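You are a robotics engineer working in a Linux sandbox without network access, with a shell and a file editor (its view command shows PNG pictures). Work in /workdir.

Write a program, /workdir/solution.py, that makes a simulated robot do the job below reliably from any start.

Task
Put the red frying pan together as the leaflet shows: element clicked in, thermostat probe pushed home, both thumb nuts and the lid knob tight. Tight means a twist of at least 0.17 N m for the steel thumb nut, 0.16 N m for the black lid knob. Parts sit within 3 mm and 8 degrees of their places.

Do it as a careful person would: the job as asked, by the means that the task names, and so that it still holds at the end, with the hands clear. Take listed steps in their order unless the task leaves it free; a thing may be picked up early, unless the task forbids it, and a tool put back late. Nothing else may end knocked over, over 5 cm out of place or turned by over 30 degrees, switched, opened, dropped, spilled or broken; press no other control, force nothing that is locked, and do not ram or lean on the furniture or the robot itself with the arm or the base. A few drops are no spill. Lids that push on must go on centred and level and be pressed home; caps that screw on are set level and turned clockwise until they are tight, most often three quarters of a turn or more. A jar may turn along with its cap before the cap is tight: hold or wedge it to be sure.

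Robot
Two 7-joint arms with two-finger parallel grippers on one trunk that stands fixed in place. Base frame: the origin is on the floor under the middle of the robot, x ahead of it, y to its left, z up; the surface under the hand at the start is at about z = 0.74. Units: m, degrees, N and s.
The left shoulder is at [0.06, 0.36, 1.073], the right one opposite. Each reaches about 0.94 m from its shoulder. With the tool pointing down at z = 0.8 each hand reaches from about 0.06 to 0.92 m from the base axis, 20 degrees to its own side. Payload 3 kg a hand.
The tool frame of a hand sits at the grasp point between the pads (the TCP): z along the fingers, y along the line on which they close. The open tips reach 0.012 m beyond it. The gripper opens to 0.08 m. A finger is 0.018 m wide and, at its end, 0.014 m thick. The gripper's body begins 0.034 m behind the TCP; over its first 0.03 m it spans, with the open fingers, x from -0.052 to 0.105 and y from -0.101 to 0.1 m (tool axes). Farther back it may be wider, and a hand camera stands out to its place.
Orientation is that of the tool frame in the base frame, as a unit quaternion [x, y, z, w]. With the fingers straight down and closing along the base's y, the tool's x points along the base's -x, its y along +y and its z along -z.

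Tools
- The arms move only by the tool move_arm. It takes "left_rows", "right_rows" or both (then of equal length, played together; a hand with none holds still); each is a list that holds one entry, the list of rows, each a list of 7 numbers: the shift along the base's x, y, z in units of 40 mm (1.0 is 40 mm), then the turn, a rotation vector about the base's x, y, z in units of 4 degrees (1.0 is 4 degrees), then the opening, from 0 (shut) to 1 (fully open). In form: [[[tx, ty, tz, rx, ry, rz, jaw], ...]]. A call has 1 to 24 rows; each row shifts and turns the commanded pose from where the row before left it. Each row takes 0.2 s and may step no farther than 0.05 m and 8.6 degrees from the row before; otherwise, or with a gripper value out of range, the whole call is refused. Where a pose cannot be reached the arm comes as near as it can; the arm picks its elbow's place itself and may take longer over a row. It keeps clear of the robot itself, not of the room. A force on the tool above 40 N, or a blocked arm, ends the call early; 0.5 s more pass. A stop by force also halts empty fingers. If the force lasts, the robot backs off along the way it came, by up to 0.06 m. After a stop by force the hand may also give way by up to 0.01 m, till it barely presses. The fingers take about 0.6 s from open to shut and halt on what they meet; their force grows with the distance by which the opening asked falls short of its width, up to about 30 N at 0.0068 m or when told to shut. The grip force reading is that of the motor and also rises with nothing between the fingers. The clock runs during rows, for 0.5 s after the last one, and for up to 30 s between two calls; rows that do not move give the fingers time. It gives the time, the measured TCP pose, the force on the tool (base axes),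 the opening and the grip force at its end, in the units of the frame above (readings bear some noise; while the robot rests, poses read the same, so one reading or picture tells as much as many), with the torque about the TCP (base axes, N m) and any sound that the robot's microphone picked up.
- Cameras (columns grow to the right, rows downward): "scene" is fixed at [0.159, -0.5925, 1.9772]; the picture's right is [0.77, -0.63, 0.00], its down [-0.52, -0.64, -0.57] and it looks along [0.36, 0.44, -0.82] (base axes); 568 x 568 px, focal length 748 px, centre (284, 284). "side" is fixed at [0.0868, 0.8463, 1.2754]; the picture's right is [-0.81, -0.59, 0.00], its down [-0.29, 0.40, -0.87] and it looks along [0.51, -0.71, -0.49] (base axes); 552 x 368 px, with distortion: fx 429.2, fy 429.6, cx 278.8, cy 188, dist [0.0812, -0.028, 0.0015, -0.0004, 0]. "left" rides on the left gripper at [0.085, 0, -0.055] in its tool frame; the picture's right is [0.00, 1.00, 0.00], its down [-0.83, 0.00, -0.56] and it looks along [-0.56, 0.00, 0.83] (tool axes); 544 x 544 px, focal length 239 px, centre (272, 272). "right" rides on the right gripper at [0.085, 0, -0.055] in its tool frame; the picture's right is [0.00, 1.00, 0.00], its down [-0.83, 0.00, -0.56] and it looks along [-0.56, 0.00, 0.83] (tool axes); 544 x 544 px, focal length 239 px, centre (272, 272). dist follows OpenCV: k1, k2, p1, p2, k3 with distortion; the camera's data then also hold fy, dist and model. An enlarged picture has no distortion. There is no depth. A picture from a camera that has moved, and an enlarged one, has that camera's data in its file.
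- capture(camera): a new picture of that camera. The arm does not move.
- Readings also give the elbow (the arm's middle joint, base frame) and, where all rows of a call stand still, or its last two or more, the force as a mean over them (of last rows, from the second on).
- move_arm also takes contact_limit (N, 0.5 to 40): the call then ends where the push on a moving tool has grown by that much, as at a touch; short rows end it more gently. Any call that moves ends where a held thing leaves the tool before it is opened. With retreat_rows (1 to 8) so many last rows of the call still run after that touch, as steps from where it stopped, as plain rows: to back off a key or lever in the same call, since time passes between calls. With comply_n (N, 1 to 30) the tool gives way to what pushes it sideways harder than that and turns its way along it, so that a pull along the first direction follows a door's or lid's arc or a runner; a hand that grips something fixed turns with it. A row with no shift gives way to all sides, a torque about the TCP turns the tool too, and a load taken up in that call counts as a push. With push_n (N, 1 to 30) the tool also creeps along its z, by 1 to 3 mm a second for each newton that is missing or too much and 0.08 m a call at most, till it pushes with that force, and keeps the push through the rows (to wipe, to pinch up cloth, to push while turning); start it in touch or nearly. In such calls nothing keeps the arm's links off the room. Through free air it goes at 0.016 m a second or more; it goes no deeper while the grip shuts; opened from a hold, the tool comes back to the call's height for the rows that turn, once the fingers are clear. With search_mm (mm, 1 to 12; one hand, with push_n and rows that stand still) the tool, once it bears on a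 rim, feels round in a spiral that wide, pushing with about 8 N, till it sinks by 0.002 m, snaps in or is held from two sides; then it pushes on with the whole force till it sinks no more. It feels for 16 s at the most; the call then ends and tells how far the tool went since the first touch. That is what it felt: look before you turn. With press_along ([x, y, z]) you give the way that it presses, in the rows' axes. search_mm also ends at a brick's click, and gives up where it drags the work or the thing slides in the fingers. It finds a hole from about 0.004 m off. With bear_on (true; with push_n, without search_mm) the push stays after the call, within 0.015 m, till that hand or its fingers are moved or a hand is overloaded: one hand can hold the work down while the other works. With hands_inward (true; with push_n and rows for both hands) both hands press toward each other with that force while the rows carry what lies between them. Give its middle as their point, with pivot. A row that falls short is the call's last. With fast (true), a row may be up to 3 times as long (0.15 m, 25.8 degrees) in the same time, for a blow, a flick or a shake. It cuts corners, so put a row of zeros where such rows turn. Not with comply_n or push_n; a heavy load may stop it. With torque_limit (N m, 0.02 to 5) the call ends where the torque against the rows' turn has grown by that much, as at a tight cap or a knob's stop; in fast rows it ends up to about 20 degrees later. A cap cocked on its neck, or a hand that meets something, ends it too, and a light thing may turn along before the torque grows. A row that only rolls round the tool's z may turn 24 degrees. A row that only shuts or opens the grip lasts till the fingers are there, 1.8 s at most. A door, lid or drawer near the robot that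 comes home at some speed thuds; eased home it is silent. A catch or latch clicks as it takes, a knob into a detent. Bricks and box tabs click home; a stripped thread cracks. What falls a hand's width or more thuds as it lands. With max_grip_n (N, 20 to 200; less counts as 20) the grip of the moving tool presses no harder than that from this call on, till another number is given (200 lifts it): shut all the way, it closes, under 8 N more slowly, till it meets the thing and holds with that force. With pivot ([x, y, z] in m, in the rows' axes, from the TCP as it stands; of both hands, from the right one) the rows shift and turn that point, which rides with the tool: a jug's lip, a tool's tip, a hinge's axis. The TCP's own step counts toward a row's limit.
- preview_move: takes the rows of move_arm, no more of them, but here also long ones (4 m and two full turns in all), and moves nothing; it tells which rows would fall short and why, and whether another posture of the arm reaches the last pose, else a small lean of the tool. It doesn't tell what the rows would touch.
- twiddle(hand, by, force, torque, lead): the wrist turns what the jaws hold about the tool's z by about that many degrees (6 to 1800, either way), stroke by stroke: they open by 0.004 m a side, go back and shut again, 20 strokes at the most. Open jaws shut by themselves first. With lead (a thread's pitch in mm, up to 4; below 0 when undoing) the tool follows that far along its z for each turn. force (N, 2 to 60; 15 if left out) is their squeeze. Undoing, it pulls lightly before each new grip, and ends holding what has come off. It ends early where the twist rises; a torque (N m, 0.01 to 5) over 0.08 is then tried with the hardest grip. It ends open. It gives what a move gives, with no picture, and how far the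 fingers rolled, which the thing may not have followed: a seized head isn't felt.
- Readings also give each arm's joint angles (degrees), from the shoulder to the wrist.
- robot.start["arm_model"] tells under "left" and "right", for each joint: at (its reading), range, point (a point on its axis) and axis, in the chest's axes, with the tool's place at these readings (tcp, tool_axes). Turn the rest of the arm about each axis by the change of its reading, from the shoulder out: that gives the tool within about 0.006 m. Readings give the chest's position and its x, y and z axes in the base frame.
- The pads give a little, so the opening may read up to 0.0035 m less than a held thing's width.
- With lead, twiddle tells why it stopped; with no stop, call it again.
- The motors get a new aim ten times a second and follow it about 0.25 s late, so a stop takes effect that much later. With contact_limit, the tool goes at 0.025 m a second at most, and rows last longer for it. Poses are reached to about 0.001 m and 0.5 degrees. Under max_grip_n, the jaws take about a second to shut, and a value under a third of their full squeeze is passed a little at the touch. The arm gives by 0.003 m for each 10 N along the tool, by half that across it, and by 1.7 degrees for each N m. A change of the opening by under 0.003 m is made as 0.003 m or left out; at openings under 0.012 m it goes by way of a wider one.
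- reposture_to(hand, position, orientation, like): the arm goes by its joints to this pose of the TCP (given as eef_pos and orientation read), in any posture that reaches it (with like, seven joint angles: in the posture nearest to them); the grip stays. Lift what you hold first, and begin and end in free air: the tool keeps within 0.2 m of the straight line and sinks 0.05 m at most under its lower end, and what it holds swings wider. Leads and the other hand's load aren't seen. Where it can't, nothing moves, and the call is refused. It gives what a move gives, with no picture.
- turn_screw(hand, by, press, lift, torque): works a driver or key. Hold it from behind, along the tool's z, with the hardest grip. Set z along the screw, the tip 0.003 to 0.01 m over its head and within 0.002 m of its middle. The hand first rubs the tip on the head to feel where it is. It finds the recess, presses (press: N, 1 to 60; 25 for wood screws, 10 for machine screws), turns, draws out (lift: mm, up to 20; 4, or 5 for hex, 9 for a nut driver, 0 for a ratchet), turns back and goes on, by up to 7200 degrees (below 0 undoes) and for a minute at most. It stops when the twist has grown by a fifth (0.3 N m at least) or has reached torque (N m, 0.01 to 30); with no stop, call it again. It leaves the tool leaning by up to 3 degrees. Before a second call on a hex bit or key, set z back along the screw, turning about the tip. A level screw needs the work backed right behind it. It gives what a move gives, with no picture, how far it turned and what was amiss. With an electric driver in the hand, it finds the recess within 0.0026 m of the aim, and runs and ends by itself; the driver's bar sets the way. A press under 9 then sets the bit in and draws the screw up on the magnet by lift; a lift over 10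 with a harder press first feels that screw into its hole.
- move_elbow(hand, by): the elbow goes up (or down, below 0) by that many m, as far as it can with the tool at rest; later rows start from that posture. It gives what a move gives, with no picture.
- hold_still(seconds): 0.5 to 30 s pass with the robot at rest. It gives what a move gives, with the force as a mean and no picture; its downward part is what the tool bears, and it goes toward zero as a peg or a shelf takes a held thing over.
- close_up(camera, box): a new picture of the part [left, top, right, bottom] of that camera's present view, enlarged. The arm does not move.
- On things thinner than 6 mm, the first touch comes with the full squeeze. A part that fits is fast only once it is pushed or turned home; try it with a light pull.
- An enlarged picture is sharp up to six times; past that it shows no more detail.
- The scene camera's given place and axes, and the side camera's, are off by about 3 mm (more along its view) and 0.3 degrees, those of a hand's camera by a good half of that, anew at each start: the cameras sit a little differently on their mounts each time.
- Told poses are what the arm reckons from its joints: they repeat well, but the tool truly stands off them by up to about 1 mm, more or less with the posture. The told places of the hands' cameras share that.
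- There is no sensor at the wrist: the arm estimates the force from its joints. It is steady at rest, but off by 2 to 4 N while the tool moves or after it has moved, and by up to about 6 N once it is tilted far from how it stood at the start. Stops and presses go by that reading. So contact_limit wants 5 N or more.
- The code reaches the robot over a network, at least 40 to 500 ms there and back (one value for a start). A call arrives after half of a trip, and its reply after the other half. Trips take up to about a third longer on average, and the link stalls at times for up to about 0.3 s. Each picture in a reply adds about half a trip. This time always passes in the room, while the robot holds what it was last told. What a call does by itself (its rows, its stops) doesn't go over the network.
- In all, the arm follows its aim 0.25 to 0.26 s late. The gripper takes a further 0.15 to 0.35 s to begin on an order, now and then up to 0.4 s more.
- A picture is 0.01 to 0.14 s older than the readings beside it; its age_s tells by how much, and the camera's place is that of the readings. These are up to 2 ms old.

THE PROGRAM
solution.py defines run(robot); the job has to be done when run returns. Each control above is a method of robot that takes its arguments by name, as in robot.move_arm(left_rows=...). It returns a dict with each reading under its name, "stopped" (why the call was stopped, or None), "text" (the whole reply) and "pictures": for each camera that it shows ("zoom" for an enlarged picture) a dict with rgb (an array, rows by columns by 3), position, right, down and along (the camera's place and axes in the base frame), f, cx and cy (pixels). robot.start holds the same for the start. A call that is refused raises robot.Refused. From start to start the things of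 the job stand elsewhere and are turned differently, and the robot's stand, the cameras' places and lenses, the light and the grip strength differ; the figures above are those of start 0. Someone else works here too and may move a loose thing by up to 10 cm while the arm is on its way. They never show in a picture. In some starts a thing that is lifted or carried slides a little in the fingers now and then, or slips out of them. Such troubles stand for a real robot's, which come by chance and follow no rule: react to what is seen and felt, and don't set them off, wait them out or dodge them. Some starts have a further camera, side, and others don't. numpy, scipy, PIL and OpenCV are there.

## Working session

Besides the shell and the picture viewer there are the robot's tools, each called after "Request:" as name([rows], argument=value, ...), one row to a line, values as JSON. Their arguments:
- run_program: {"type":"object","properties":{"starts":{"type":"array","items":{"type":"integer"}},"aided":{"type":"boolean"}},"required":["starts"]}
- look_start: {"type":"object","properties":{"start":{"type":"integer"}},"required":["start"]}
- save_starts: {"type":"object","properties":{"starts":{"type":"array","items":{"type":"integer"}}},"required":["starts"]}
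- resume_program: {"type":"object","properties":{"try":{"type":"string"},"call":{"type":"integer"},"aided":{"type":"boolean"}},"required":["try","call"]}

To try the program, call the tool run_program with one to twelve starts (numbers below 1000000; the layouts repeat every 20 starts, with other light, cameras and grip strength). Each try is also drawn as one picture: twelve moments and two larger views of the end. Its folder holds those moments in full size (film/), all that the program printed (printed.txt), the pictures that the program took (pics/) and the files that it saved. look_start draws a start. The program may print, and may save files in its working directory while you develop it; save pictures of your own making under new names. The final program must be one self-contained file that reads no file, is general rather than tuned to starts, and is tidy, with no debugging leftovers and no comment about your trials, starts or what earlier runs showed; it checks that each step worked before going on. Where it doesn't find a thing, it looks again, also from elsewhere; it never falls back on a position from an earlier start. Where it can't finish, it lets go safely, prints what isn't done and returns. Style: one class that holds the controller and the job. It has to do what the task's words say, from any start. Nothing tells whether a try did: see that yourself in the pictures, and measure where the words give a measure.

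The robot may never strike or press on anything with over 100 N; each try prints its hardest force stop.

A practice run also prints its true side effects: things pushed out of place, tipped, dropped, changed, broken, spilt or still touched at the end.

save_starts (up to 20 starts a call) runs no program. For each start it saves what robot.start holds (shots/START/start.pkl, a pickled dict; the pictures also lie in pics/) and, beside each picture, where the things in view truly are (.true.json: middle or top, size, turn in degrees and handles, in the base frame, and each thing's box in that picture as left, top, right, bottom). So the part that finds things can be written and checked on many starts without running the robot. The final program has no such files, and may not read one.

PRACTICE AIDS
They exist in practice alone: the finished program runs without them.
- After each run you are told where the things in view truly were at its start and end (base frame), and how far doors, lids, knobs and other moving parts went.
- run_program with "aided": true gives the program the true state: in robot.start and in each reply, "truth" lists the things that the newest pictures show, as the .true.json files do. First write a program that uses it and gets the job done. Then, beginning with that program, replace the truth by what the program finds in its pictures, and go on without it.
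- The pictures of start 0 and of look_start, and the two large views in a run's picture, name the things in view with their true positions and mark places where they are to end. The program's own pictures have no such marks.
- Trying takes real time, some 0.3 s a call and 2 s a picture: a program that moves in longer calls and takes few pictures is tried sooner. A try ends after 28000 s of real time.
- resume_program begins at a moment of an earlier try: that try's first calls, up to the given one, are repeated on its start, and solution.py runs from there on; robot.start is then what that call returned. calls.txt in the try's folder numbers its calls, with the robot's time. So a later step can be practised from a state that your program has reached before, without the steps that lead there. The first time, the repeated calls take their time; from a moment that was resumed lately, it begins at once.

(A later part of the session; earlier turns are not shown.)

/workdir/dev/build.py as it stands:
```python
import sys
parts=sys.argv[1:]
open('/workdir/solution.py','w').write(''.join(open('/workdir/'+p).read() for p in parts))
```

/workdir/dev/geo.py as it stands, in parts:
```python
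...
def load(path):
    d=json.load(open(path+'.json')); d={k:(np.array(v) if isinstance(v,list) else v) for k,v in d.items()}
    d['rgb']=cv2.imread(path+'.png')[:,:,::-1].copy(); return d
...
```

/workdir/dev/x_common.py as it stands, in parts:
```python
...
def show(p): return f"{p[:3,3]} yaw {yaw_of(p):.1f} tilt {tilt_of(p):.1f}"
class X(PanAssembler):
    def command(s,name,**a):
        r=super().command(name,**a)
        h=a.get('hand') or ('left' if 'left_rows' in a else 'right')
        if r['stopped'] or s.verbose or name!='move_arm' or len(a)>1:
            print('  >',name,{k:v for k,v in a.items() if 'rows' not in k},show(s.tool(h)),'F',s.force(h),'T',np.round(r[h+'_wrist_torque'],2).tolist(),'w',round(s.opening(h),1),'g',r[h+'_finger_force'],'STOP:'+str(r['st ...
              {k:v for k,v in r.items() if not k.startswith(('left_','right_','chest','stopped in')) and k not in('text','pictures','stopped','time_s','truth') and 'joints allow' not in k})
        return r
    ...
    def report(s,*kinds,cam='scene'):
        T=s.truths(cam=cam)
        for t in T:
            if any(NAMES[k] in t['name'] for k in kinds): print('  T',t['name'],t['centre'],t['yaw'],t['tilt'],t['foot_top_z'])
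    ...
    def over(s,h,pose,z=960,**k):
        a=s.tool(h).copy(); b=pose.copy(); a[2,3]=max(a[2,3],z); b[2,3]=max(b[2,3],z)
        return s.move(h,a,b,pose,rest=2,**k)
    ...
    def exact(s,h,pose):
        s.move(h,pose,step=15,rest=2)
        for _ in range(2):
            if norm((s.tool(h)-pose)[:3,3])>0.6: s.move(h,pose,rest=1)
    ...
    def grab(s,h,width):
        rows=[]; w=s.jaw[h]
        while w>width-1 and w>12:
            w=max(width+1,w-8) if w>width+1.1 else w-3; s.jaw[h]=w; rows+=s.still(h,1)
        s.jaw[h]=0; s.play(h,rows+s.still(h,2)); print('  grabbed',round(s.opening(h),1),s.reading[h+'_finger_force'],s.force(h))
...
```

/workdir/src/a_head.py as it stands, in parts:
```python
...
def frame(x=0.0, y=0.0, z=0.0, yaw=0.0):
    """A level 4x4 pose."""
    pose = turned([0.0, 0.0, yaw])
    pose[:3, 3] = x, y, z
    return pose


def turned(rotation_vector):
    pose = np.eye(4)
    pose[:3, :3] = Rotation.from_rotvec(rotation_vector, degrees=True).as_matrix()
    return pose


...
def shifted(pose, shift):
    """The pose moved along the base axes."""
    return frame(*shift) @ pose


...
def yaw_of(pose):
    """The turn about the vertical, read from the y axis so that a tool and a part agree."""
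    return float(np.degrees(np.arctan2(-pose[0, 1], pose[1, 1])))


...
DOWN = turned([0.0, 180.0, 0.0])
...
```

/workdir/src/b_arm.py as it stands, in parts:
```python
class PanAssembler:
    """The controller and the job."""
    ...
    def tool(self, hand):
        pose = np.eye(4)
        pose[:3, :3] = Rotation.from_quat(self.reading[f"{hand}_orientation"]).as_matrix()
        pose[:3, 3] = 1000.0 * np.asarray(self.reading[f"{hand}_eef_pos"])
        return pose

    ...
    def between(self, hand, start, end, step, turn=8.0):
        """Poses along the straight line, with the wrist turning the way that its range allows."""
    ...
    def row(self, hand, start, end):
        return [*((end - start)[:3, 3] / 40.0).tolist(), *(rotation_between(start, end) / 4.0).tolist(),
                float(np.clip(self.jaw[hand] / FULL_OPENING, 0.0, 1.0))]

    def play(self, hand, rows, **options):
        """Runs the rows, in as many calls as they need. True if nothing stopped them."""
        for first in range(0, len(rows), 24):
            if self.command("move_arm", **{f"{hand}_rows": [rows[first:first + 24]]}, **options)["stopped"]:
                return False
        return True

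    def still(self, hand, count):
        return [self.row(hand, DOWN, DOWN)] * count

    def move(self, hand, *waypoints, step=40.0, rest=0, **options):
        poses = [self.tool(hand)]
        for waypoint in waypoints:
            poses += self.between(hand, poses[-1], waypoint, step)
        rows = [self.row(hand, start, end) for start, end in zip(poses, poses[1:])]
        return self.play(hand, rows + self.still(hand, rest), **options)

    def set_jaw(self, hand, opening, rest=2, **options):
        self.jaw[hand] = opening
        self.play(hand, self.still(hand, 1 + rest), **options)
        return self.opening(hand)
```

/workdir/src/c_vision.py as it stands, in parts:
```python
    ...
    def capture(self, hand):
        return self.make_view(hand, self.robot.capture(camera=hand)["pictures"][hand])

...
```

Request:
resume_program(try="016_start9", call=255, aided=true)

```text
start 9: the program ran to its end; ended at 889 s after 80 calls; force stops 0; side effects: none; picture: runs/017_start9/film.png
truly, at the start (base frame, m): frying pan stand middle [0.524, 0.077, 0.783], turned -91.0 degrees; reflector dish middle [0.419, 0.42, 0.752], turned -95.0 degrees; red pan middle [0.588, 0.351, 0.772], turned -95.0 degrees; side handle middle [0.477, -0.18, 0.755], turned -91.0 degrees; side handle middle [0.399, -0.178, 0.755], turned -91.0 degrees; round glass lid middle [0.594, -0.306, 0.77], turned -91.0 degrees; grey thermostat probe middle [0.392, -0.289, 0.761], turned 105.0 degrees; heating element middle [0.416, 0.287, 0.755], turned -95.0 degrees; steel thumb nut middle [0.741, -0.203, 0.747], turned 167.0 degrees; steel thumb nut middle [0.575, -0.086, 0.747], turned 45.0 degrees; black lid knob middle [0.366, -0.372, 0.759], turned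 96.0 degrees; frying pan leaflet middle [0.845, 0.157, 0.873], turned -80.0 degrees; white enamel tray middle [0.512, 0.357, 0.746], turned -95.0 degrees; cream enamel tray middle [0.52, -0.266, 0.746], turned -91.0 degrees
truly, at the end (base frame, m): frying pan stand middle [0.524, 0.077, 0.783], turned -91.0 degrees; red pan middle [0.563, 0.076, 0.826], turned -91.0 degrees; side handle middle [0.561, -0.055, 0.829], turned -91.0 degrees; side handle middle [0.565, 0.207, 0.828], turned 89.0 degrees; round glass lid middle [0.563, 0.077, 0.863], turned -114.0 degrees; grey thermostat probe middle [0.392, -0.289, 0.761], turned 105.0 degrees; steel thumb nut middle [0.561, -0.036, 0.849], turned 161.0 degrees; steel thumb nut middle [0.575, -0.086, 0.747], turned 45.0 degrees; black lid knob middle [0.563, 0.077, 0.892], turned 87.0 degrees; frying pan leaflet middle [0.845, 0.157, 0.873], turned -80.0 degrees; white enamel tray middle [0.513, 0.355, 0.746], turned -94.0 degrees; cream enamel tray middle [0.52, -0.266, 0.746], turned -91.0 degrees
6.6 901.9] yaw -20.7 tilt 0.9 F [-5.2 -5.8 19.6] T [0.22, 0.1, -0.12] w 38.0 g 35.6  {}
  T red pan [0.563, 0.076, 0.826] -91.0 0 [0.798, 0.854]
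  T round glass lid [0.564, 0.076, 0.863] -114.0 0 [0.837, 0.889]
  T black lid knob [0.564, 0.076, 0.892] 79.0 0 [0.877, 0.907]
  > move_arm {'push_n': 20} [563.4  76.6 901.9] yaw -19.3 tilt 1.0 F [-5.7 -5.1 21.2] T [-0.12, 0.16, -0.11] w 38.0 g 36.1  {}
  > move_arm {'contact_limit': 30} [563.4  76.6 901.9] yaw -19.2 tilt 1.0 F [-5.7 -5.1 21.3] T [-0.11, 0.18, -0.11] w 38.0 g 35.8  {}
  T red pan [0.563, 0.076, 0.826] -91.0 0 [0.798, 0.854]
  T round glass lid [0.564, 0.076, 0.863] -114.0 0 [0.837, 0.889]
  T black lid knob [0.564, 0.076, 0.892] 81.0 0 [0.877, 0.907]
  > move_arm {'push_n': 20} [563.4  76.6 901.9] yaw -17.7 tilt 1.0 F [-5.8 -4.9 19.5] T [0.05, 0.04, -0.17] w 38.0 g 35.2  {}
  > move_arm {'contact_limit': 30} [563.4  76.6 901.9] yaw -17.7 tilt 1.1 F [-5.8 -5.  19.4] T [0.08, 0.02, -0.17] w 38.0 g 36.1  {}
  T red pan [0.563, 0.076, 0.826] -91.0 0 [0.798, 0.854]
  T round glass lid [0.564, 0.076, 0.863] -114.0 0 [0.837, 0.889]
  T black lid knob [0.564, 0.076, 0.892] 82.0 0 [0.877, 0.907]
  > move_arm {'push_n': 20} [563.3  76.7 901.9] yaw -16.3 tilt 0.9 F [-5.6 -5.2 18.9] T [0.07, 0.12, -0.2] w 38.0 g 36.1  {}
  > move_arm {'contact_limit': 30} [563.3  76.8 901.9] yaw -16.3 tilt 0.9 F [-5.7 -5.  19. ] T [0.04, 0.11, -0.22] w 38.0 g 35.8  {}
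  T red pan [0.563, 0.076, 0.826] -91.0 0 [0.798, 0.854]
  T round glass lid [0.564, 0.076, 0.863] -114.0 0 [0.837, 0.889]
  T black lid knob [0.564, 0.076, 0.892] 84.0 0 [0.877, 0.907]
  > move_arm {'push_n': 20} [563.3  76.8 901.9] yaw -14.4 tilt 1.0 F [-5.1 -5.8 19.4] T [0.16, 0.13, -0.24] w 38.0 g 35.9  {}
  > move_arm {'contact_limit': 30} [563.3  76.8 901.9] yaw -14.4 tilt 1.0 F [-5.  -5.7 19.3] T [0.12, 0.14, -0.23] w 38.0 g 35.3  {}
  T red pan [0.563, 0.076, 0.826] -91.0 0 [0.798, 0.854]
  T round glass lid [0.564, 0.076, 0.863] -114.0 0 [0.837, 0.889]
  T black lid knob [0.564, 0.076, 0.892] 86.0 0 [0.877, 0.907]
  > move_arm {'push_n': 20} [563.3  76.8 901.8] yaw -13.2 tilt 1.0 F [-5.5 -6.1 21. ] T [0.05, 0.13, -0.17] w 38.0 g 35.3  {}
  > move_arm {'contact_limit': 30} [563.3  76.8 901.8] yaw -13.2 tilt 1.0 F [-5.4 -6.1 21. ] T [0.05, 0.12, -0.16] w 38.0 g 35.7  {}
  T red pan [0.563, 0.076, 0.826] -91.0 0 [0.798, 0.854]
  T round glass lid [0.564, 0.076, 0.863] -114.0 0 [0.837, 0.889]
  T black lid knob [0.564, 0.076, 0.892] 87.0 0 [0.877, 0.907]
```

```bash
cd /workdir; grep -v "red pan\|contact_limit" runs/017_start9/printed.txt | cut -c1-210 | sed 's/round glass//; s/black lid//; s/move_arm//' | head -64
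```

```text
  grabbed 37.8 35.1 [ 0.1 -2.   0.3]
  T  lid [0.562, 0.075, 0.863] -104.0 0 [0.837, 0.889]
  T  knob [0.562, 0.075, 0.892] 98.0 0 [0.877, 0.907]
  >  {'push_n': 15} [561.8  75.6 902.3] yaw -1.0 tilt 0.7 F [-2.8 -4.5 15.8] T [0.06, 0.14, 0.12] w 37.8 g 34.9  {}
  >  {'push_n': 15, 'torque_limit': 0.3} [561.8  75.7 902.3] yaw -12.2 tilt 1.0 F [-1.3 -1.2  1.7] T [0.07, 0.06, 0.13] w 37.8 g 35.2 STOP:w 7 (right hand): the torque grew by the amount asked; the comm
  T  lid [0.562, 0.076, 0.863] -104.0 0 [0.837, 0.889]
  T  knob [0.562, 0.076, 0.892] 87.0 0 [0.877, 0.907]
  >  {'push_n': 15, 'torque_limit': 0.05} [561.7  75.7 902.3] yaw -12.6 tilt 0.9 F [-1.9 -1.2  0.2] T [0.18, -0.15, 0.13] w 37.8 g 34.8 STOP:w 2 (right hand): the torque grew by the amount asked; the co
  T  lid [0.562, 0.076, 0.863] -104.0 0 [0.837, 0.889]
  T  knob [0.562, 0.076, 0.892] 86.0 0 [0.877, 0.907]
  T  lid [0.562, 0.076, 0.863] -104.0 0 [0.837, 0.889]
  T  knob [0.562, 0.076, 0.892] 86.0 0 [0.877, 0.907]
  grabbed 37.8 35.5 [-1.8 -1.3 -0.2]
  >  {'push_n': 20} [561.8  75.8 902.2] yaw -12.6 tilt 1.0 F [-8.9 -7.8 21.7] T [-0.02, 0.05, 0.16] w 37.8 g 35.1  {}
  >  {'push_n': 20} [562.2  76.2 902.3] yaw -13.4 tilt 1.2 F [-7.1 -6.1 19.7] T [-0.05, 0.14, 0.43] w 37.8 g 35.0  {}
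  T  lid [0.563, 0.076, 0.863] -104.0 0 [0.837, 0.889]
  T  knob [0.563, 0.076, 0.892] 86.0 0 [0.877, 0.907]
  >  {'push_n': 20} [562.2  76.2 902.3] yaw -14.7 tilt 1.2 F [-5.6 -4.1 19.2] T [-0.22, -0.01, 0.47] w 37.8 g 35.9  {}
  T  lid [0.563, 0.076, 0.863] -104.0 0 [0.837, 0.889]
  T  knob [0.563, 0.076, 0.892] 84.0 0 [0.877, 0.907]
  >  {'push_n': 20} [562.2  76.2 902.3] yaw -16.1 tilt 1.1 F [-5.6 -3.8 18.8] T [-0.24, -0.12, 0.45] w 37.8 g 34.4  {}
  T  lid [0.563, 0.076, 0.863] -104.0 0 [0.837, 0.889]
  T  knob [0.563, 0.076, 0.892] 83.0 0 [0.877, 0.907]
  >  {'push_n': 20} [562.3  76.3 902.3] yaw -17.7 tilt 1.1 F [-5.7 -5.2 20.5] T [0.07, -0.18, 0.56] w 37.8 g 35.2  {}
  T  lid [0.563, 0.076, 0.863] -105.0 0 [0.837, 0.889]
  T  knob [0.563, 0.076, 0.892] 82.0 0 [0.877, 0.907]
  >  {'push_n': 20} [562.2  76.4 902.2] yaw -19.0 tilt 1.2 F [-4.4 -5.1 19.2] T [0.02, 0.0, 0.48] w 38.0 g 35.8  {}
  T  lid [0.563, 0.076, 0.863] -107.0 0 [0.837, 0.889]
  T  knob [0.563, 0.076, 0.892] 80.0 0 [0.877, 0.907]
  >  {'push_n': 20} [562.2  76.5 902.2] yaw -20.6 tilt 1.3 F [-4.9 -6.1 21.2] T [0.02, 0.1, 0.54] w 38.0 g 36.1  {}
  T  lid [0.563, 0.076, 0.863] -108.0 0 [0.837, 0.889]
  T  knob [0.563, 0.076, 0.892] 79.0 0 [0.877, 0.907]
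  >  {'push_n': 20} [562.2  76.5 902.2] yaw -21.8 tilt 1.0 F [-4.9 -6.1 19.3] T [0.06, -0.03, 0.56] w 38.0 g 35.6  {}
  T  lid [0.563, 0.076, 0.863] -109.0 0 [0.837, 0.889]
  T  knob [0.563, 0.076, 0.892] 78.0 0 [0.877, 0.907]
  >  {'push_n': 20} [562.1  76.6 902.1] yaw -23.5 tilt 1.2 F [-5.3 -6.1 21.4] T [0.07, 0.12, 0.6] w 38.0 g 35.3  {}
  T  lid [0.562, 0.076, 0.863] -111.0 0 [0.837, 0.889]
  T  knob [0.562, 0.076, 0.892] 76.0 0 [0.877, 0.907]
  >  {'push_n': 20} [562.3  76.5 902.1] yaw -25.3 tilt 1.1 F [-4.9 -5.5 19.5] T [0.15, 0.12, 0.51] w 38.0 g 35.8  {}
  T  lid [0.563, 0.076, 0.863] -112.0 0 [0.837, 0.889]
  T  knob [0.563, 0.076, 0.892] 75.0 0 [0.877, 0.907]
  >  {'push_n': 20} [562.9  76.2 901.9] yaw -26.8 tilt 0.9 F [-5.5 -4.  19.4] T [0.06, 0.15, 0.51] w 38.0 g 35.7  {}
  T  lid [0.563, 0.076, 0.863] -114.0 0 [0.837, 0.889]
  T  knob [0.563, 0.076, 0.892] 73.0 0 [0.877, 0.907]
  T  lid [0.563, 0.076, 0.863] -114.0 0 [0.837, 0.889]
  T  knob [0.563, 0.076, 0.892] 73.0 0 [0.877, 0.907]
  grabbed 38.0 35.4 [-1.  -0.3  0.5]
  >  {'push_n': 20} [562.9  76.3 901.9] yaw -27.2 tilt 1.1 F [-7.5 -6.4 20.7] T [-0.09, 0.2, 0.23] w 38.0 g 35.6  {}
  >  {'push_n': 20} [563.3  76.5 901.9] yaw -26.5 tilt 0.8 F [-4.6 -3.1 18.1] T [-0.08, 0.14, -0.19] w 38.0 g 35.6  {}
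  T  lid [0.563, 0.076, 0.863] -114.0 0 [0.837, 0.889]
  T  knob [0.563, 0.076, 0.892] 74.0 0 [0.877, 0.907]
  >  {'push_n': 20} [563.3  76.6 901.9] yaw -25.0 tilt 0.9 F [-5.4 -5.3 19.9] T [0.12, 0.02, -0.11] w 38.0 g 36.1  {}
  T  lid [0.563, 0.076, 0.863] -114.0 0 [0.837, 0.889]
  T  knob [0.563, 0.076, 0.892] 75.0 0 [0.877, 0.907]
  >  {'push_n': 20} [563.4  76.6 901.9] yaw -23.5 tilt 1.1 F [-4.9 -5.7 19.7] T [0.19, 0.06, -0.16] w 38.0 g 35.7  {}
  T  lid [0.564, 0.076, 0.863] -114.0 0 [0.837, 0.889]
  T  knob [0.564, 0.076, 0.892] 77.0 0 [0.877, 0.907]
  >  {'push_n': 20} [563.4  76.6 901.9] yaw -21.9 tilt 1.1 F [-5.1 -6.1 19.7] T [0.16, 0.14, -0.17] w 38.0 g 35.4  {}
  T  lid [0.564, 0.076, 0.863] -114.0 0 [0.837, 0.889]
  T  knob [0.564, 0.076, 0.892] 78.0 0 [0.877, 0.907]
  >  {'push_n': 20} [563.4  76.6 901.9] yaw -20.7 tilt 0.9 F [-5.5 -5.3 19.9] T [0.2, 0.09, -0.1] w 38.0 g 35.7  {}
  T  lid [0.564, 0.076, 0.863] -114.0 0 [0.837, 0.889]
  T  knob [0.564, 0.076, 0.892] 79.0 0 [0.877, 0.907]
  >  {'push_n': 20} [563.4  76.6 901.9] yaw -19.3 tilt 1.0 F [-5.7 -5.1 21.2] T [-0.12, 0.16, -0.11] w 38.0 g 36.1  {}
```

```bash
cd /workdir; cat > dev/x8.py <<'E'
def run(robot):
    s=X(robot); h='right'; s.jaw[h]=58
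    quiet=lambda name,**a:PanAssembler.command(s,name,**a)
    def tz(**k):
        v=[]
        for i in range(3): quiet('move_arm',right_rows=[s.still(h,1)],**k); v.append(s.reading['right_wrist_torque'][2])
        return np.mean(v)
    def sweep(label,deg,n,**k):
        out=[]
        for i in range(n):
            quiet('move_arm',right_rows=[[s.row(h,DOWN,frame(yaw=deg)@DOWN)]],**k); t=tz(**k); out.append(f"{yaw_of(s.tool(h)):.0f}:{t:.2f}"+('!'+s.reading['heard'] if 'heard' in s.reading else ''))
        print(label,' '.join(out))
    s.move(h,shifted(s.tool(h),[0,0,60]))
    p=frame(560.3,-36.6,857,75)@DOWN
    s.over(h,shifted(p,[0,0,60]),z=965); s.set_jaw(h,39)
    sweep('free ccw',3,3); sweep('free cw',-3,3)
    s.exact(h,shifted(p,[0,0,20])); s.move(h,p,step=5,rest=1,contact_limit=8); s.grab(h,25)
    s.report('nut',cam=h); print(tz())
    sweep('undo',3,11); s.report('nut','pan',cam=h)
    sweep('do',-3,11); s.report('nut','pan',cam=h)
    quiet('move_arm',right_rows=[s.still(h,8)],push_n=20)
    sweep('undo push',3,11,push_n=20); s.report('nut','pan',cam=h)
    sweep('do push',-3,14,push_n=20); s.report('nut','pan',cam=h)
    s.set_jaw(h,39)
E
python3 dev/build.py src/a_head.py src/b_arm.py src/c_vision.py dev/x_common.py dev/x8.py
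```

```text
(no output)
```

Request:
resume_program(try="016_start9", call=255, aided=true)

```text
start 9: the program ran to its end; ended at 1049 s after 230 calls; force stops 0; side effects: none; picture: runs/018_start9/film.png
truly, at the start (base frame, m): frying pan stand middle [0.524, 0.077, 0.783], turned -91.0 degrees; reflector dish middle [0.419, 0.42, 0.752], turned -95.0 degrees; red pan middle [0.588, 0.351, 0.772], turned -95.0 degrees; side handle middle [0.477, -0.18, 0.755], turned -91.0 degrees; side handle middle [0.399, -0.178, 0.755], turned -91.0 degrees; round glass lid middle [0.594, -0.306, 0.77], turned -91.0 degrees; grey thermostat probe middle [0.392, -0.289, 0.761], turned 105.0 degrees; heating element middle [0.416, 0.287, 0.755], turned -95.0 degrees; steel thumb nut middle [0.741, -0.203, 0.747], turned 167.0 degrees; steel thumb nut middle [0.575, -0.086, 0.747], turned 45.0 degrees; black lid knob middle [0.366, -0.372, 0.759], turned 96.0 degrees; frying pan leaflet middle [0.845, 0.157, 0.873], turned -80.0 degrees; white enamel tray middle [0.512, 0.357, 0.746], turned -95.0 degrees; cream enamel tray middle [0.52, -0.266, 0.746], turned -91.0 degrees
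truly, at the end (base frame, m): frying pan stand middle [0.524, 0.076, 0.783], turned -91.0 degrees; red pan middle [0.563, 0.075, 0.826], turned -91.0 degrees; side handle middle [0.561, -0.056, 0.829], turned -94.0 degrees; side handle middle [0.565, 0.206, 0.828], turned 89.0 degrees; round glass lid middle [0.563, 0.075, 0.863], turned -104.0 degrees; grey thermostat probe middle [0.392, -0.289, 0.761], turned 105.0 degrees; steel thumb nut middle [0.561, -0.037, 0.849], turned 155.0 degrees; steel thumb nut middle [0.575, -0.086, 0.747], turned 45.0 degrees; black lid knob middle [0.563, 0.075, 0.892], turned 98.0 degrees; cream enamel tray middle [0.52, -0.266, 0.746], turned -91.0 degrees; frying pan leaflet middle [0.845, 0.157, 0.873], turned -80.0 degrees; white enamel tray middle [0.513, 0.355, 0.746], turned -94.0 degrees
free ccw 78:0.07 81:0.05 84:0.05
free cw 81:0.09 78:0.04 75:-0.03
  > move_arm {'contact_limit': 8} [560.  -36.  857.4] yaw 75.0 tilt 0.2 F [ 0.  -0.5  0.2] T [0.08, 0.1, 0.13] w 39.5 g 0.1  {}
  grabbed 24.1 34.7 [-0.6 -1.   0.4]
  T steel thumb nut [0.56, -0.037, 0.849] 160.0 0 [0.842, 0.856]
  T steel thumb nut [0.575, -0.086, 0.747] 45.0 0 [0.74, 0.754]
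0.12333333333333334
undo 78:0.09 81:0.25 84:0.04 87:-0.03 90:-0.07 93:-0.05 96:-0.01 99:0.05 102:0.10 105:0.06 108:0.08
  T red pan [0.562, 0.075, 0.826] -91.0 0 [0.798, 0.854]
  T steel thumb nut [0.56, -0.037, 0.849] -179.0 0 [0.842, 0.856]
  T steel thumb nut [0.575, -0.086, 0.747] 45.0 0 [0.74, 0.754]
do 105:0.05 102:0.09 99:0.08 96:0.04 93:0.03 90:0.07 87:0.14 84:0.10 81:0.27 78:0.15 75:0.10
  T red pan [0.562, 0.075, 0.826] -91.0 0 [0.798, 0.854]
  T steel thumb nut [0.56, -0.037, 0.849] 159.0 0 [0.842, 0.856]
  T steel thumb nut [0.575, -0.086, 0.747] 45.0 0 [0.74, 0.754]
undo push 78:0.08 81:0.13 83:-0.24 86:-0.20 89:-0.38 92:-0.41 95:-0.37 98:-0.35 101:-0.24 104:-0.18 107:-0.13
  T red pan [0.562, 0.075, 0.826] -90.0 0 [0.798, 0.855]
  T steel thumb nut [0.562, -0.037, 0.849] -179.0 0 [0.842, 0.856]
  T steel thumb nut [0.575, -0.086, 0.747] 45.0 0 [0.74, 0.754]
do push 105:0.38 102:0.44 99:0.28 96:0.45 93:0.56 91:0.50 88:0.46 85:0.41 82:0.52 79:0.65 75:0.46 73:0.59 70:0.70 67:0.42
  T red pan [0.563, 0.075, 0.826] -91.0 0 [0.798, 0.854]
  T steel thumb nut [0.561, -0.037, 0.849] 155.0 0 [0.842, 0.856]
  T steel thumb nut [0.575, -0.086, 0.747] 45.0 0 [0.74, 0.754]
```

```bash
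cd /workdir; python3 - <<'E'
import pickle,numpy as np
s=pickle.load(open('shots/0/start.pkl','rb'))
m=s['arm_model']
for h in ('left','right'):
    print(h); 
    for k,v in m[h].items():
        if isinstance(v,list) and isinstance(v[0],dict):
            for j in v: print('  ',j)
        else: print(k,v)
E
cat runs/006_start9/solution.py | tail -50; head -c 3500 runs/006_start9/printed.txt
```

```text
left
at [12.37, -12.67, 5.99, 136.18, 1.56, 56.46, 17.22]
range [[-164.0, 164.0], [-99.0, 99.0], [-164.0, 164.0], [6.0, 174.0], [-164.0, 164.0], [-33.0, 179.0], [-209.0, 119.0]]
point [[0.06, 0.36, 0.0], [0.06, 0.36, 0.0], [-0.0077, 0.3748, 0.3083], [0.0687, 0.3493, 0.3263], [0.4169, 0.2382, 0.1827], [0.4169, 0.2382, 0.1827], [0.5009, 0.212, 0.0756]]
axis [[0.0, 0.0, -1.0], [0.2142, 0.9768, 0.0], [0.2142, -0.047, -0.9757], [0.3125, 0.9497, 0.0229], [-0.7953, 0.2484, 0.5529], [0.2982, 0.9545, 0.0001], [0.0005, -0.0003, 1.0]]
slides [False, False, False, False, False, False, False]
tcp [0.5008, 0.212, -0.0244]
tool_axes [[-1.0, 0.0022, 0.0005], [0.0022, 1.0, 0.0003], [-0.0005, 0.0003, -1.0]]
right
at [10.52, -10.39, 5.3, 132.65, 1.14, 57.72, 15.11]
range [[-164.0, 164.0], [-99.0, 99.0], [-164.0, 164.0], [6.0, 174.0], [-164.0, 164.0], [-33.0, 179.0], [-209.0, 119.0]]
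point [[0.06, -0.36, 0.0], [0.06, -0.36, 0.0], [0.004, -0.3704, 0.3108], [0.082, -0.3482, 0.3256], [0.4375, -0.2503, 0.1901], [0.4375, -0.2503, 0.1901], [0.5224, -0.2274, 0.0831]]
axis [[0.0, 0.0, 1.0], [-0.1826, 0.9832, 0.0], [-0.1773, -0.0329, 0.9836], [-0.2712, 0.9624, -0.0167], [0.8159, 0.2207, -0.5344], [-0.261, 0.9653, 0.0002], [-0.0005, 0.0001, -1.0]]
slides [False, False, False, False, False, False, False]
tcp [0.5223, -0.2274, -0.0169]
tool_axes [[-1.0, -0.0002, 0.0005], [-0.0002, 1.0, 0.0001], [-0.0005, 0.0001, -1.0]]
            k=min(n,24); n-=k
            s.last=s.r.move_arm(**{h+'_rows':[[row]*k]},**kw)
            if s.last['stopped']: print('STOP',s.last['stopped']); break
        return s.last
    def campose(s,target,dist,yaw,pitch):
        "tool pose so that camera looks at target; pitch = angle of the view from straight down toward heading yaw"
        R=Rot.from_euler('z',yaw,degrees=True).as_matrix()@Rot.from_euler('y',-(pitch-34.2),degrees=True).as_matrix()@np.diag([-1.,1,-1])
        al=R@np.array([-0.5622,0,0.827])
        c=np.array(target)-al*dist
        return c-R@np.array([0.085,0,-0.055]),R
    def zoom(s,cam,pic,P,half):
        d=np.array(P)-pic['position']; z=d@pic['along']
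        u=pic['cx']+pic['f']*(d@pic['right'])/z; v=pic['cy']+pic['f']*(d@pic['down'])/z
        hp=max(46,half*pic['f']/z); H,W=pic['rgb'].shape[:2]
        hp=min(hp,H/2)
        u=np.clip(u,hp,W-hp); v=np.clip(v,hp,H-hp)
        return s.r.close_up(camera=cam,box=[int(u-hp),int(v-hp),int(u-hp)+int(2*hp),int(v-hp)+int(2*hp)])['pictures']['zoom']
def run(robot):
    np.set_printoptions(precision=2,suppress=True)
    b=B(robot); h='right'
    def show(tag,r,goal,R=None):
        b.last=r
        e=Rot.from_matrix(b.rot(h)@(down(0) if R is None else R).T).as_rotvec(degrees=True)
        print(tag,r['time_s'],(b.pos(h)-goal)*1000,e,r[h+'_ft_force'],r['stopped'])
    def rows(d,n=1,rv=(0,0,0),tail=0,**kw):
        return robot.move_arm(right_rows=[[[*(np.array(d)/0.04/n).tolist(),*(np.array(rv)/4/n).tolist(),1.0]]*n+[[0,0,0,0,0,0,1.0]]*tail],**kw)
    g=np.array([0.62,-0.03,0.86]); show('m',b.move(h,g,down(0)),g)
    for i in range(3): show('hold',robot.hold_still(seconds=0.5),g)
    print(robot.capture(camera=h).keys())
    show('zero',rows([0,0,0]),g)
    show('zero',rows([0,0,0]),g)
    for d in([0.1,0,0],[-0.1,0,0],[0,-0.1,0],[0,0.1,0]):
        g=g+d; show('open loop',rows(d,3),g); 
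    show('hold',robot.hold_still(seconds=1),g)
    for d in([0.0003,0,0],[0.0003,0,0],[-0.0003,0,0],[0,0.0005,0],[0,-0.0005,0],[0,0,-0.02],[0,0,0.02]):
        g=g+d; show('small'+str(d),rows(d,1),g); show('hold',robot.hold_still(seconds=0.5),g)
    for i in range(4):
        show('servo',rows(g-b.pos(h),1,Rot.from_matrix(down(0)@b.rot(h).T).as_rotvec(degrees=True)),g)
    g=np.array([0.66,-0.03,0.77]); show('m',b.move(h,g,down(0)),g)
    r=rows([0,0,-0.03],10,contact_limit=6); show('touch',r,g); print(r['text'])
    r=robot.hold_still(seconds=1);show('hold',r,g); print(r['text'])
    show('zero',rows([0,0,0]),g)
    show('down2',rows([0,0,-0.002]),g)
    show('zero',rows([0,0,0]),g)
    show('zero',rows([0,0,0]),g)
    show('down2',rows([0,0,-0.002]),g)
    r=rows([0,0,0],3,push_n=10); show('push',r,g); print(r['text'])
    show('hold',robot.hold_still(seconds=1),g)
    show('up',rows([0,0,0.02]),g)
    r=robot.preview_move(right_rows=[[[8,0,0,0,0,0,1]]]); print(r)
m 2.7 [0.2 0.8 0.8] [-0.11  0.    0.  ] [-0.2, -1.1, 0.1] None
hold 4.0 [-0.2  0.1  0.7] [0. 0. 0.] [-0.2, -0.8, -0.1] None
hold 5.4 [-0.2  0.1  0.7] [0. 0. 0.] [-0.2, -0.8, -0.1] None
hold 6.8 [-0.2  0.1  0.7] [0. 0. 0.] [-0.2, -0.8, -0.1] None
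dict_keys(['stopped', 'text', 'taken', 'pictures'])
zero 8.5 [-0.2  0.1  0.7] [0. 0. 0.] [-0.2, -0.8, 0.0] None
zero 9.6 [-0.2  0.1  0.7] [0. 0. 0.] [-0.2, -0.9, -0.1] None
open loop 11.1 [0.1 0.  0.9] [0.   0.23 0.11] [-1.1, -0.7, -0.6] None
open loop 12.5 [-0.2  0.   0.7] [ 0.11 -0.34  0.  ] [-0.1, -0.6, -0.5] None
open loop 14.0 [-0.6 -0.2  0.1] [ 0.23 -0.11  0.11] [-0.5, 0.1, 0.0] None
open loop 15.5 [-0.2 -0.4  0.3] [-0.11  0.    0.  ] [0.3, 0.1, -0.4] None
hold 17.4 [0.  0.1 0.6] [0. 0. 0.] [-0.3, 0.3, 0.0] None
small[0.0003, 0, 0] 18.5 [-0.3  0.1  0.6] [0. 0. 0.] [-0.2, 0.3, 0.1] None
hold 19.8 [-0.3  0.1  0.6] [0. 0. 0.] [-0.2, 0.3, 0.0] None
small[0.0003, 0, 0] 20.9 [-0.6  0.1  0.6] [0. 0. 0.] [-0.3, 0.2, 0.0] None
hold 22.3 [-0.6  0.1  0.6] [0. 0. 0.] [-0.3, 0.2, 0.0] None
small[-0.0003, 0, 0] 23.4 [-0.3  0.1  0.6] [0. 0. 0.] [-0.3, 0.2, 0.0] None
hold 24.7 [-0.3  0.1  0.6] [0. 0. 0.] [-0.3, 0.2, 0.0] None
small[0, 0.0005, 0] 25.8 [-0.3 -0.4  0.6] [0. 0. 0.] [-0.3, 0.2, 0.0] None
hold 27.1 [-0.3 -0.4  0.6] [0. 0. 0.] [-0.2, 0.2, 0.0] None
small[0, -0.0005, 0] 28.3 [-0.3  0.1  0.6] [0. 0. 0.] [-0.2, 0.2, 0.0] None
hold 29.6 [-0.3  0.1  0.6] [0. 0. 0.] [-0.2, 0.2, 0.0] None
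small[0, 0, -0.02] 30.7 [0.  0.4 1.1] [0.11 0.   0.  ] [-0.4, -0.2, -0.3] None
hold 32.1 [-0.1  0.3  1. ] [0. 0. 0.] [-0.4, -0.3, -0.6] None
small[0, 0, 0.02] 33.1 [-0.3 -0.1  0.5] [0.   0.   0.11] [-0.6, -1.0, -1.2] None
hold 34.5 [-0.2  0.   0.5] [0. 0. 0.] [-0.5, -1.0, -1.1] None
servo 35.6 [-0.3  0.  -0.5] [0. 0. 0.] [-0.8, -1.1, -0.8] None
servo 36.7 [0.4 0.1 0.2] [0. 0. 0.] [-1.3, -1.4, -1.4] None
servo 37.8 [0.5 0.3 0.5] [0. 0. 0.] [-1.2, -1.3, -1.2] None
servo 38.9 [-0.2 -0.5 -0.4] [0. 0. 0.] [-1.1, -1.0, -1.3] None
STOP stopped in row 3 (right hand): the force on the tool passed its limit at 63 N (the readings are from after the stop); the commanded pose is now the measured one
m 40.3 [-20.5  -0.8  48.3] [0.11 0.11 0.11] [-1.0, -2.7, 1.3] stopped in row 3 (right hand): the force on the tool passed its limit at 63 N (the readings are from after the stop); the commanded pose is now the measured one
touch 41.7 [-20.8   0.4  48.4] [0.34 0.   0.23] [-0.6, -0.9, 0.2] stopped in row 3 (right hand): the force on the tool changed by as much as was asked; the commanded pose now lies on the row's line, as far along as the tool got
time_s: 41.7
left_eef_pos: [0.626, 0.1575, 1.022]
left_orientation: [0.0, 1.0, 0.0, 0.0]
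left_ft_force: [-1.1, 0.8, -0.4]
left_wrist_torque: [-0.1, -0.23, -0.03]
left_grip_width: 0.08
left_finger_force: 0.1
left_joint angles: [16.2, 11.7, 3.7, 110.8, -0.9, 57.4, 20.3]
left_elbow: [0.1979, 0.3142, 1.366]
right_eef_pos: [0.6392, -0.0296, 0.8184]
right_orientation: [-0.002, 1.0, 0.003, 0.0]
right_ft_force: [-0.6, -0.9, 0.2]
right_wrist_torque: [0.12, 0.01, 0.1]
right_grip_width: 0.08
right_finger_force: 0.2
right_joint angles: [22.1, 40.2, 8.3, 99.6, -7.7, 40.6, 34.1]
right_elbow: [0.302, -0.2488, 1.2619]
right joints allow a turn about the tool's z of: [120.0, -270.0]
chest position: [0.0001, -0.0001, 1.073]
chest axes: [[1.0, 0.0, 0.0], [0.0, 1.0, 0.0], [0.0, 0.0, 1.0]]
stops so far: 1, the hardest at 63 N
stopped in row 3 (right hand): the force on the tool changed by as much as was asked; the
```

View /workdir/runs/018_start9/film.png

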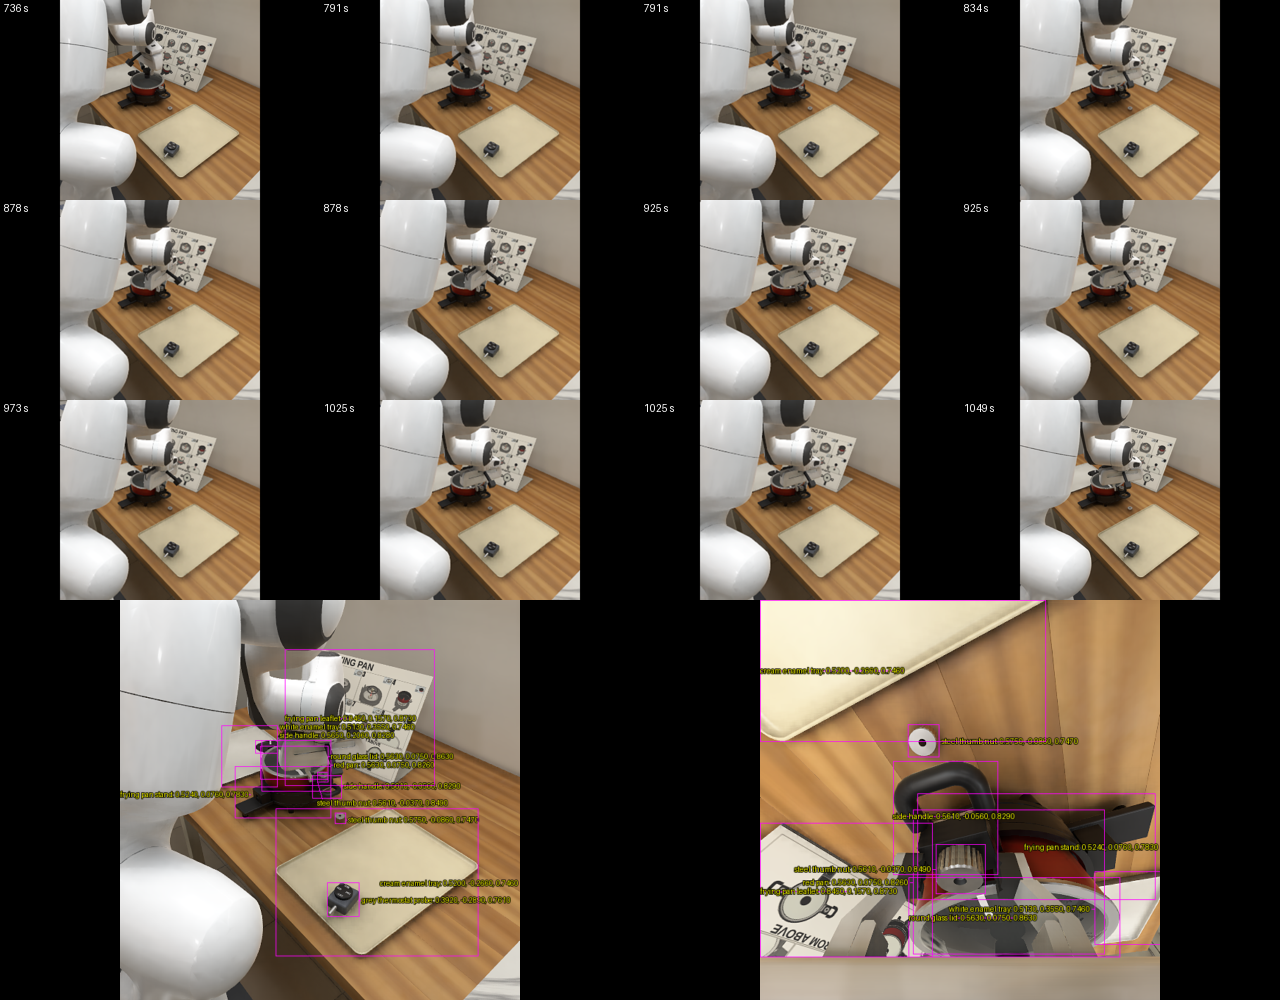

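```bash
cd /workdir; cat > dev/x9.py <<'E'
def brace(c,direction,lean,up=0):
    return frame(c[0],c[1],848+up,direction+180)@frame(-80,0,0)@turned([0,-lean,0])@DOWN@frame(-9,0,-12)
def run(robot):
    s=X(robot); h='left'; s.jaw['right']=58
    print(show(s.tool(h)))
    def prev(*ws):
        poses=[s.tool(h)]
        for w in ws: poses+=s.between(h,poses[-1],w,300,40)
        return robot.preview_move(left_rows=[[s.row(h,a,b) for a,b in zip(poses,poses[1:])]])
    c=(562.3,75.3)
    for d in (120,140,160,180,200,220):
        for lean in (45,60):
            p=brace(c,d,lean); r=prev(brace(c,d,lean,60)@frame(0,0,-80),brace(c,d,lean,10),p)
            print(d,lean,{k:v for k,v in r.items() if k not in('text','pictures','stopped')})
    print(r['text'])
    s.jaw[h]=0; s.verbose=True
    s.move(h,brace(c,140,60,60)@frame(0,0,-80),rest=2); print(s.reading['left_joint angles'],s.reading['left_elbow'])
    s.move(h,brace(c,140,60,12),step=20,rest=2); print(s.reading['left_joint angles'],s.reading['left_elbow'],show(brace(c,140,60,12)))
    s.move(h,brace(c,140,60,-4),step=3,contact_limit=6)
    s.play(h,s.still(h,6),push_n=15,press_along=[0,0,-1],bear_on=True); s.report('lid','knob','pan',cam='right')
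    for by,t in ((-200,None),(720,.25)):
        r=s.command('twiddle',hand='right',by=by,lead=np.sign(by)*1.0,**({'torque':t} if t else {})); s.report('lid','knob','pan',cam='right'); print(r['left_ft_force'],r['left_eef_pos'])
    s.robot.capture(camera='scene')
E
python3 dev/build.py src/a_head.py src/b_arm.py src/c_vision.py dev/x_common.py dev/x9.py
```

```text
(no output)
```

Request:
resume_program(try="016_start9", call=255, aided=true)

```text
start 9: the program ran to its end; ended at 879 s after 26 calls; force stops 0; side effects: none; picture: runs/019_start9/film.png
truly, at the start (base frame, m): frying pan stand middle [0.524, 0.077, 0.783], turned -91.0 degrees; reflector dish middle [0.419, 0.42, 0.752], turned -95.0 degrees; red pan middle [0.588, 0.351, 0.772], turned -95.0 degrees; side handle middle [0.477, -0.18, 0.755], turned -91.0 degrees; side handle middle [0.399, -0.178, 0.755], turned -91.0 degrees; round glass lid middle [0.594, -0.306, 0.77], turned -91.0 degrees; grey thermostat probe middle [0.392, -0.289, 0.761], turned 105.0 degrees; heating element middle [0.416, 0.287, 0.755], turned -95.0 degrees; steel thumb nut middle [0.741, -0.203, 0.747], turned 167.0 degrees; steel thumb nut middle [0.575, -0.086, 0.747], turned 45.0 degrees; black lid knob middle [0.366, -0.372, 0.759], turned 96.0 degrees; frying pan leaflet middle [0.845, 0.157, 0.873], turned -80.0 degrees; white enamel tray middle [0.512, 0.357, 0.746], turned -95.0 degrees; cream enamel tray middle [0.52, -0.266, 0.746], turned -91.0 degrees
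truly, at the end (base frame, m): frying pan stand middle [0.524, 0.076, 0.783], turned -91.0 degrees; red pan middle [0.562, 0.075, 0.826], turned -91.0 degrees; side handle middle [0.56, -0.056, 0.829], turned -91.0 degrees; side handle middle [0.563, 0.206, 0.828], turned 89.0 degrees; round glass lid middle [0.561, 0.075, 0.863], turned 103.0 degrees; grey thermostat probe middle [0.392, -0.289, 0.761], turned 105.0 degrees; steel thumb nut middle [0.56, -0.037, 0.849], turned 161.0 degrees; steel thumb nut middle [0.575, -0.086, 0.747], turned 45.0 degrees; black lid knob middle [0.561, 0.075, 0.892], turned -58.0 degrees; white enamel tray middle [0.513, 0.355, 0.746], turned -94.0 degrees; frying pan leaflet middle [0.845, 0.157, 0.873], turned -80.0 degrees; cream enamel tray middle [0.52, -0.266, 0.746], turned -91.0 degrees
8, 0.02, 0.04] w 0.0 g 28.3  {'left hand out of reach, approached as far as the arm can': 'row 1 (row 1: joint 2, 4 at its end (1 is at the shoulder); short by 0.01 m and 1.0 degrees)'}
[-59.0, -98.7, 56.2, 173.8, 88.1, 92.8, -71.3] [-0.0451, 0.051, 1.0701] [496.5 130.5 873.8] yaw -40.0 tilt 60.0
  > move_arm {'contact_limit': 6} [ 388.1  324.5 1028.4] yaw -22.2 tilt 32.9 F [-0.9  1.2 -1.1] T [-0.1, -0.05, 0.15] w 0.0 g 28.6  {'left hand out of reach, approached as far as the arm can': 'row 5 (row 5: joint 2, 4 at its end (1 is at the shoulder); short by 0.004 m and 1.0 degrees)'}
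  > move_arm {'contact_limit': 6} [ 397.3  313.1 1016.9] yaw -23.4 tilt 34.0 F [ 0.8 -0.3 -1. ] T [0.11, 0.06, 0.28] w 0.0 g 27.8  {'left hand out of reach, approached as far as the arm can': 'row 7 (row 7: joint 4 at its end (1 is at the shoulder); short by 0.003 m and 1.0 degrees)'}
  > move_arm {'contact_limit': 6} [426.3 262.2 973.3] yaw -28.5 tilt 40.9 F [-2.4  0.7 -0.1] T [0.01, -0.05, 0.3] w 0.0 g 27.7  {}
  > move_arm {'contact_limit': 6} [454.9 212.  930.1] yaw -32.7 tilt 47.5 F [ 0.3  1.  -0.6] T [0.02, 0.22, 0.31] w 0.0 g 28.1  {}
  > move_arm {'contact_limit': 6} [457.6 207.7 926.5] yaw -33.2 tilt 48.0 F [-0.4  0.1  0.7] T [-0.02, 0.21, 0.37] w 0.0 g 28.1  {}
  > move_arm {'push_n': 15, 'press_along': [0, 0, -1], 'bear_on': True} [457.4 207.5 903.5] yaw -33.4 tilt 48.2 F [-0.6  0.6  0. ] T [-0.01, -0.01, 0.25] w 0.0 g 27.7  {}
  T red pan [0.562, 0.075, 0.826] -91.0 0 [0.798, 0.854]
  T round glass lid [0.562, 0.075, 0.863] -104.0 0 [0.837, 0.889]
  T black lid knob [0.562, 0.075, 0.892] 98.0 0 [0.877, 0.907]
  > twiddle {'hand': 'right', 'by': -200, 'lead': np.float64(-1.0)} [561.3  75.  902.7] yaw -161.0 tilt 0.2 F [-1.3 -0.6 -0.5] T [0.1, -0.04, 0.1] w 58.4 g 0.1  {'fingers rolled': -200.0, 'strokes': 2}
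  T red pan [0.562, 0.075, 0.826] -91.0 0 [0.798, 0.854]
  T round glass lid [0.561, 0.075, 0.863] 95.0 0 [0.837, 0.889]
  T black lid knob [0.561, 0.075, 0.892] -62.0 0 [0.877, 0.907]
[-1.0, -0.5, -1.2] [0.4577, 0.2075, 0.8885]
  > twiddle {'hand': 'right', 'by': 720, 'lead': np.float64(1.0), 'torque': 0.25} [561.3  75.6 901.2] yaw 18.4 tilt 1.1 F [-0.8 -0.1  0.6] T [0.11, 0.02, 0.08] w 58.8 g 0.0  {'fingers rolled': 720.0, 'strokes': 5}
  T red pan [0.562, 0.075, 0.826] -91.0 0 [0.798, 0.854]
  T round glass lid [0.561, 0.075, 0.863] 103.0 0 [0.837, 0.889]
  T black lid knob [0.561, 0.075, 0.892] -58.0 0 [0.877, 0.907]
[-0.5, -0.8, -1.0] [0.4577, 0.2075, 0.8885]
```

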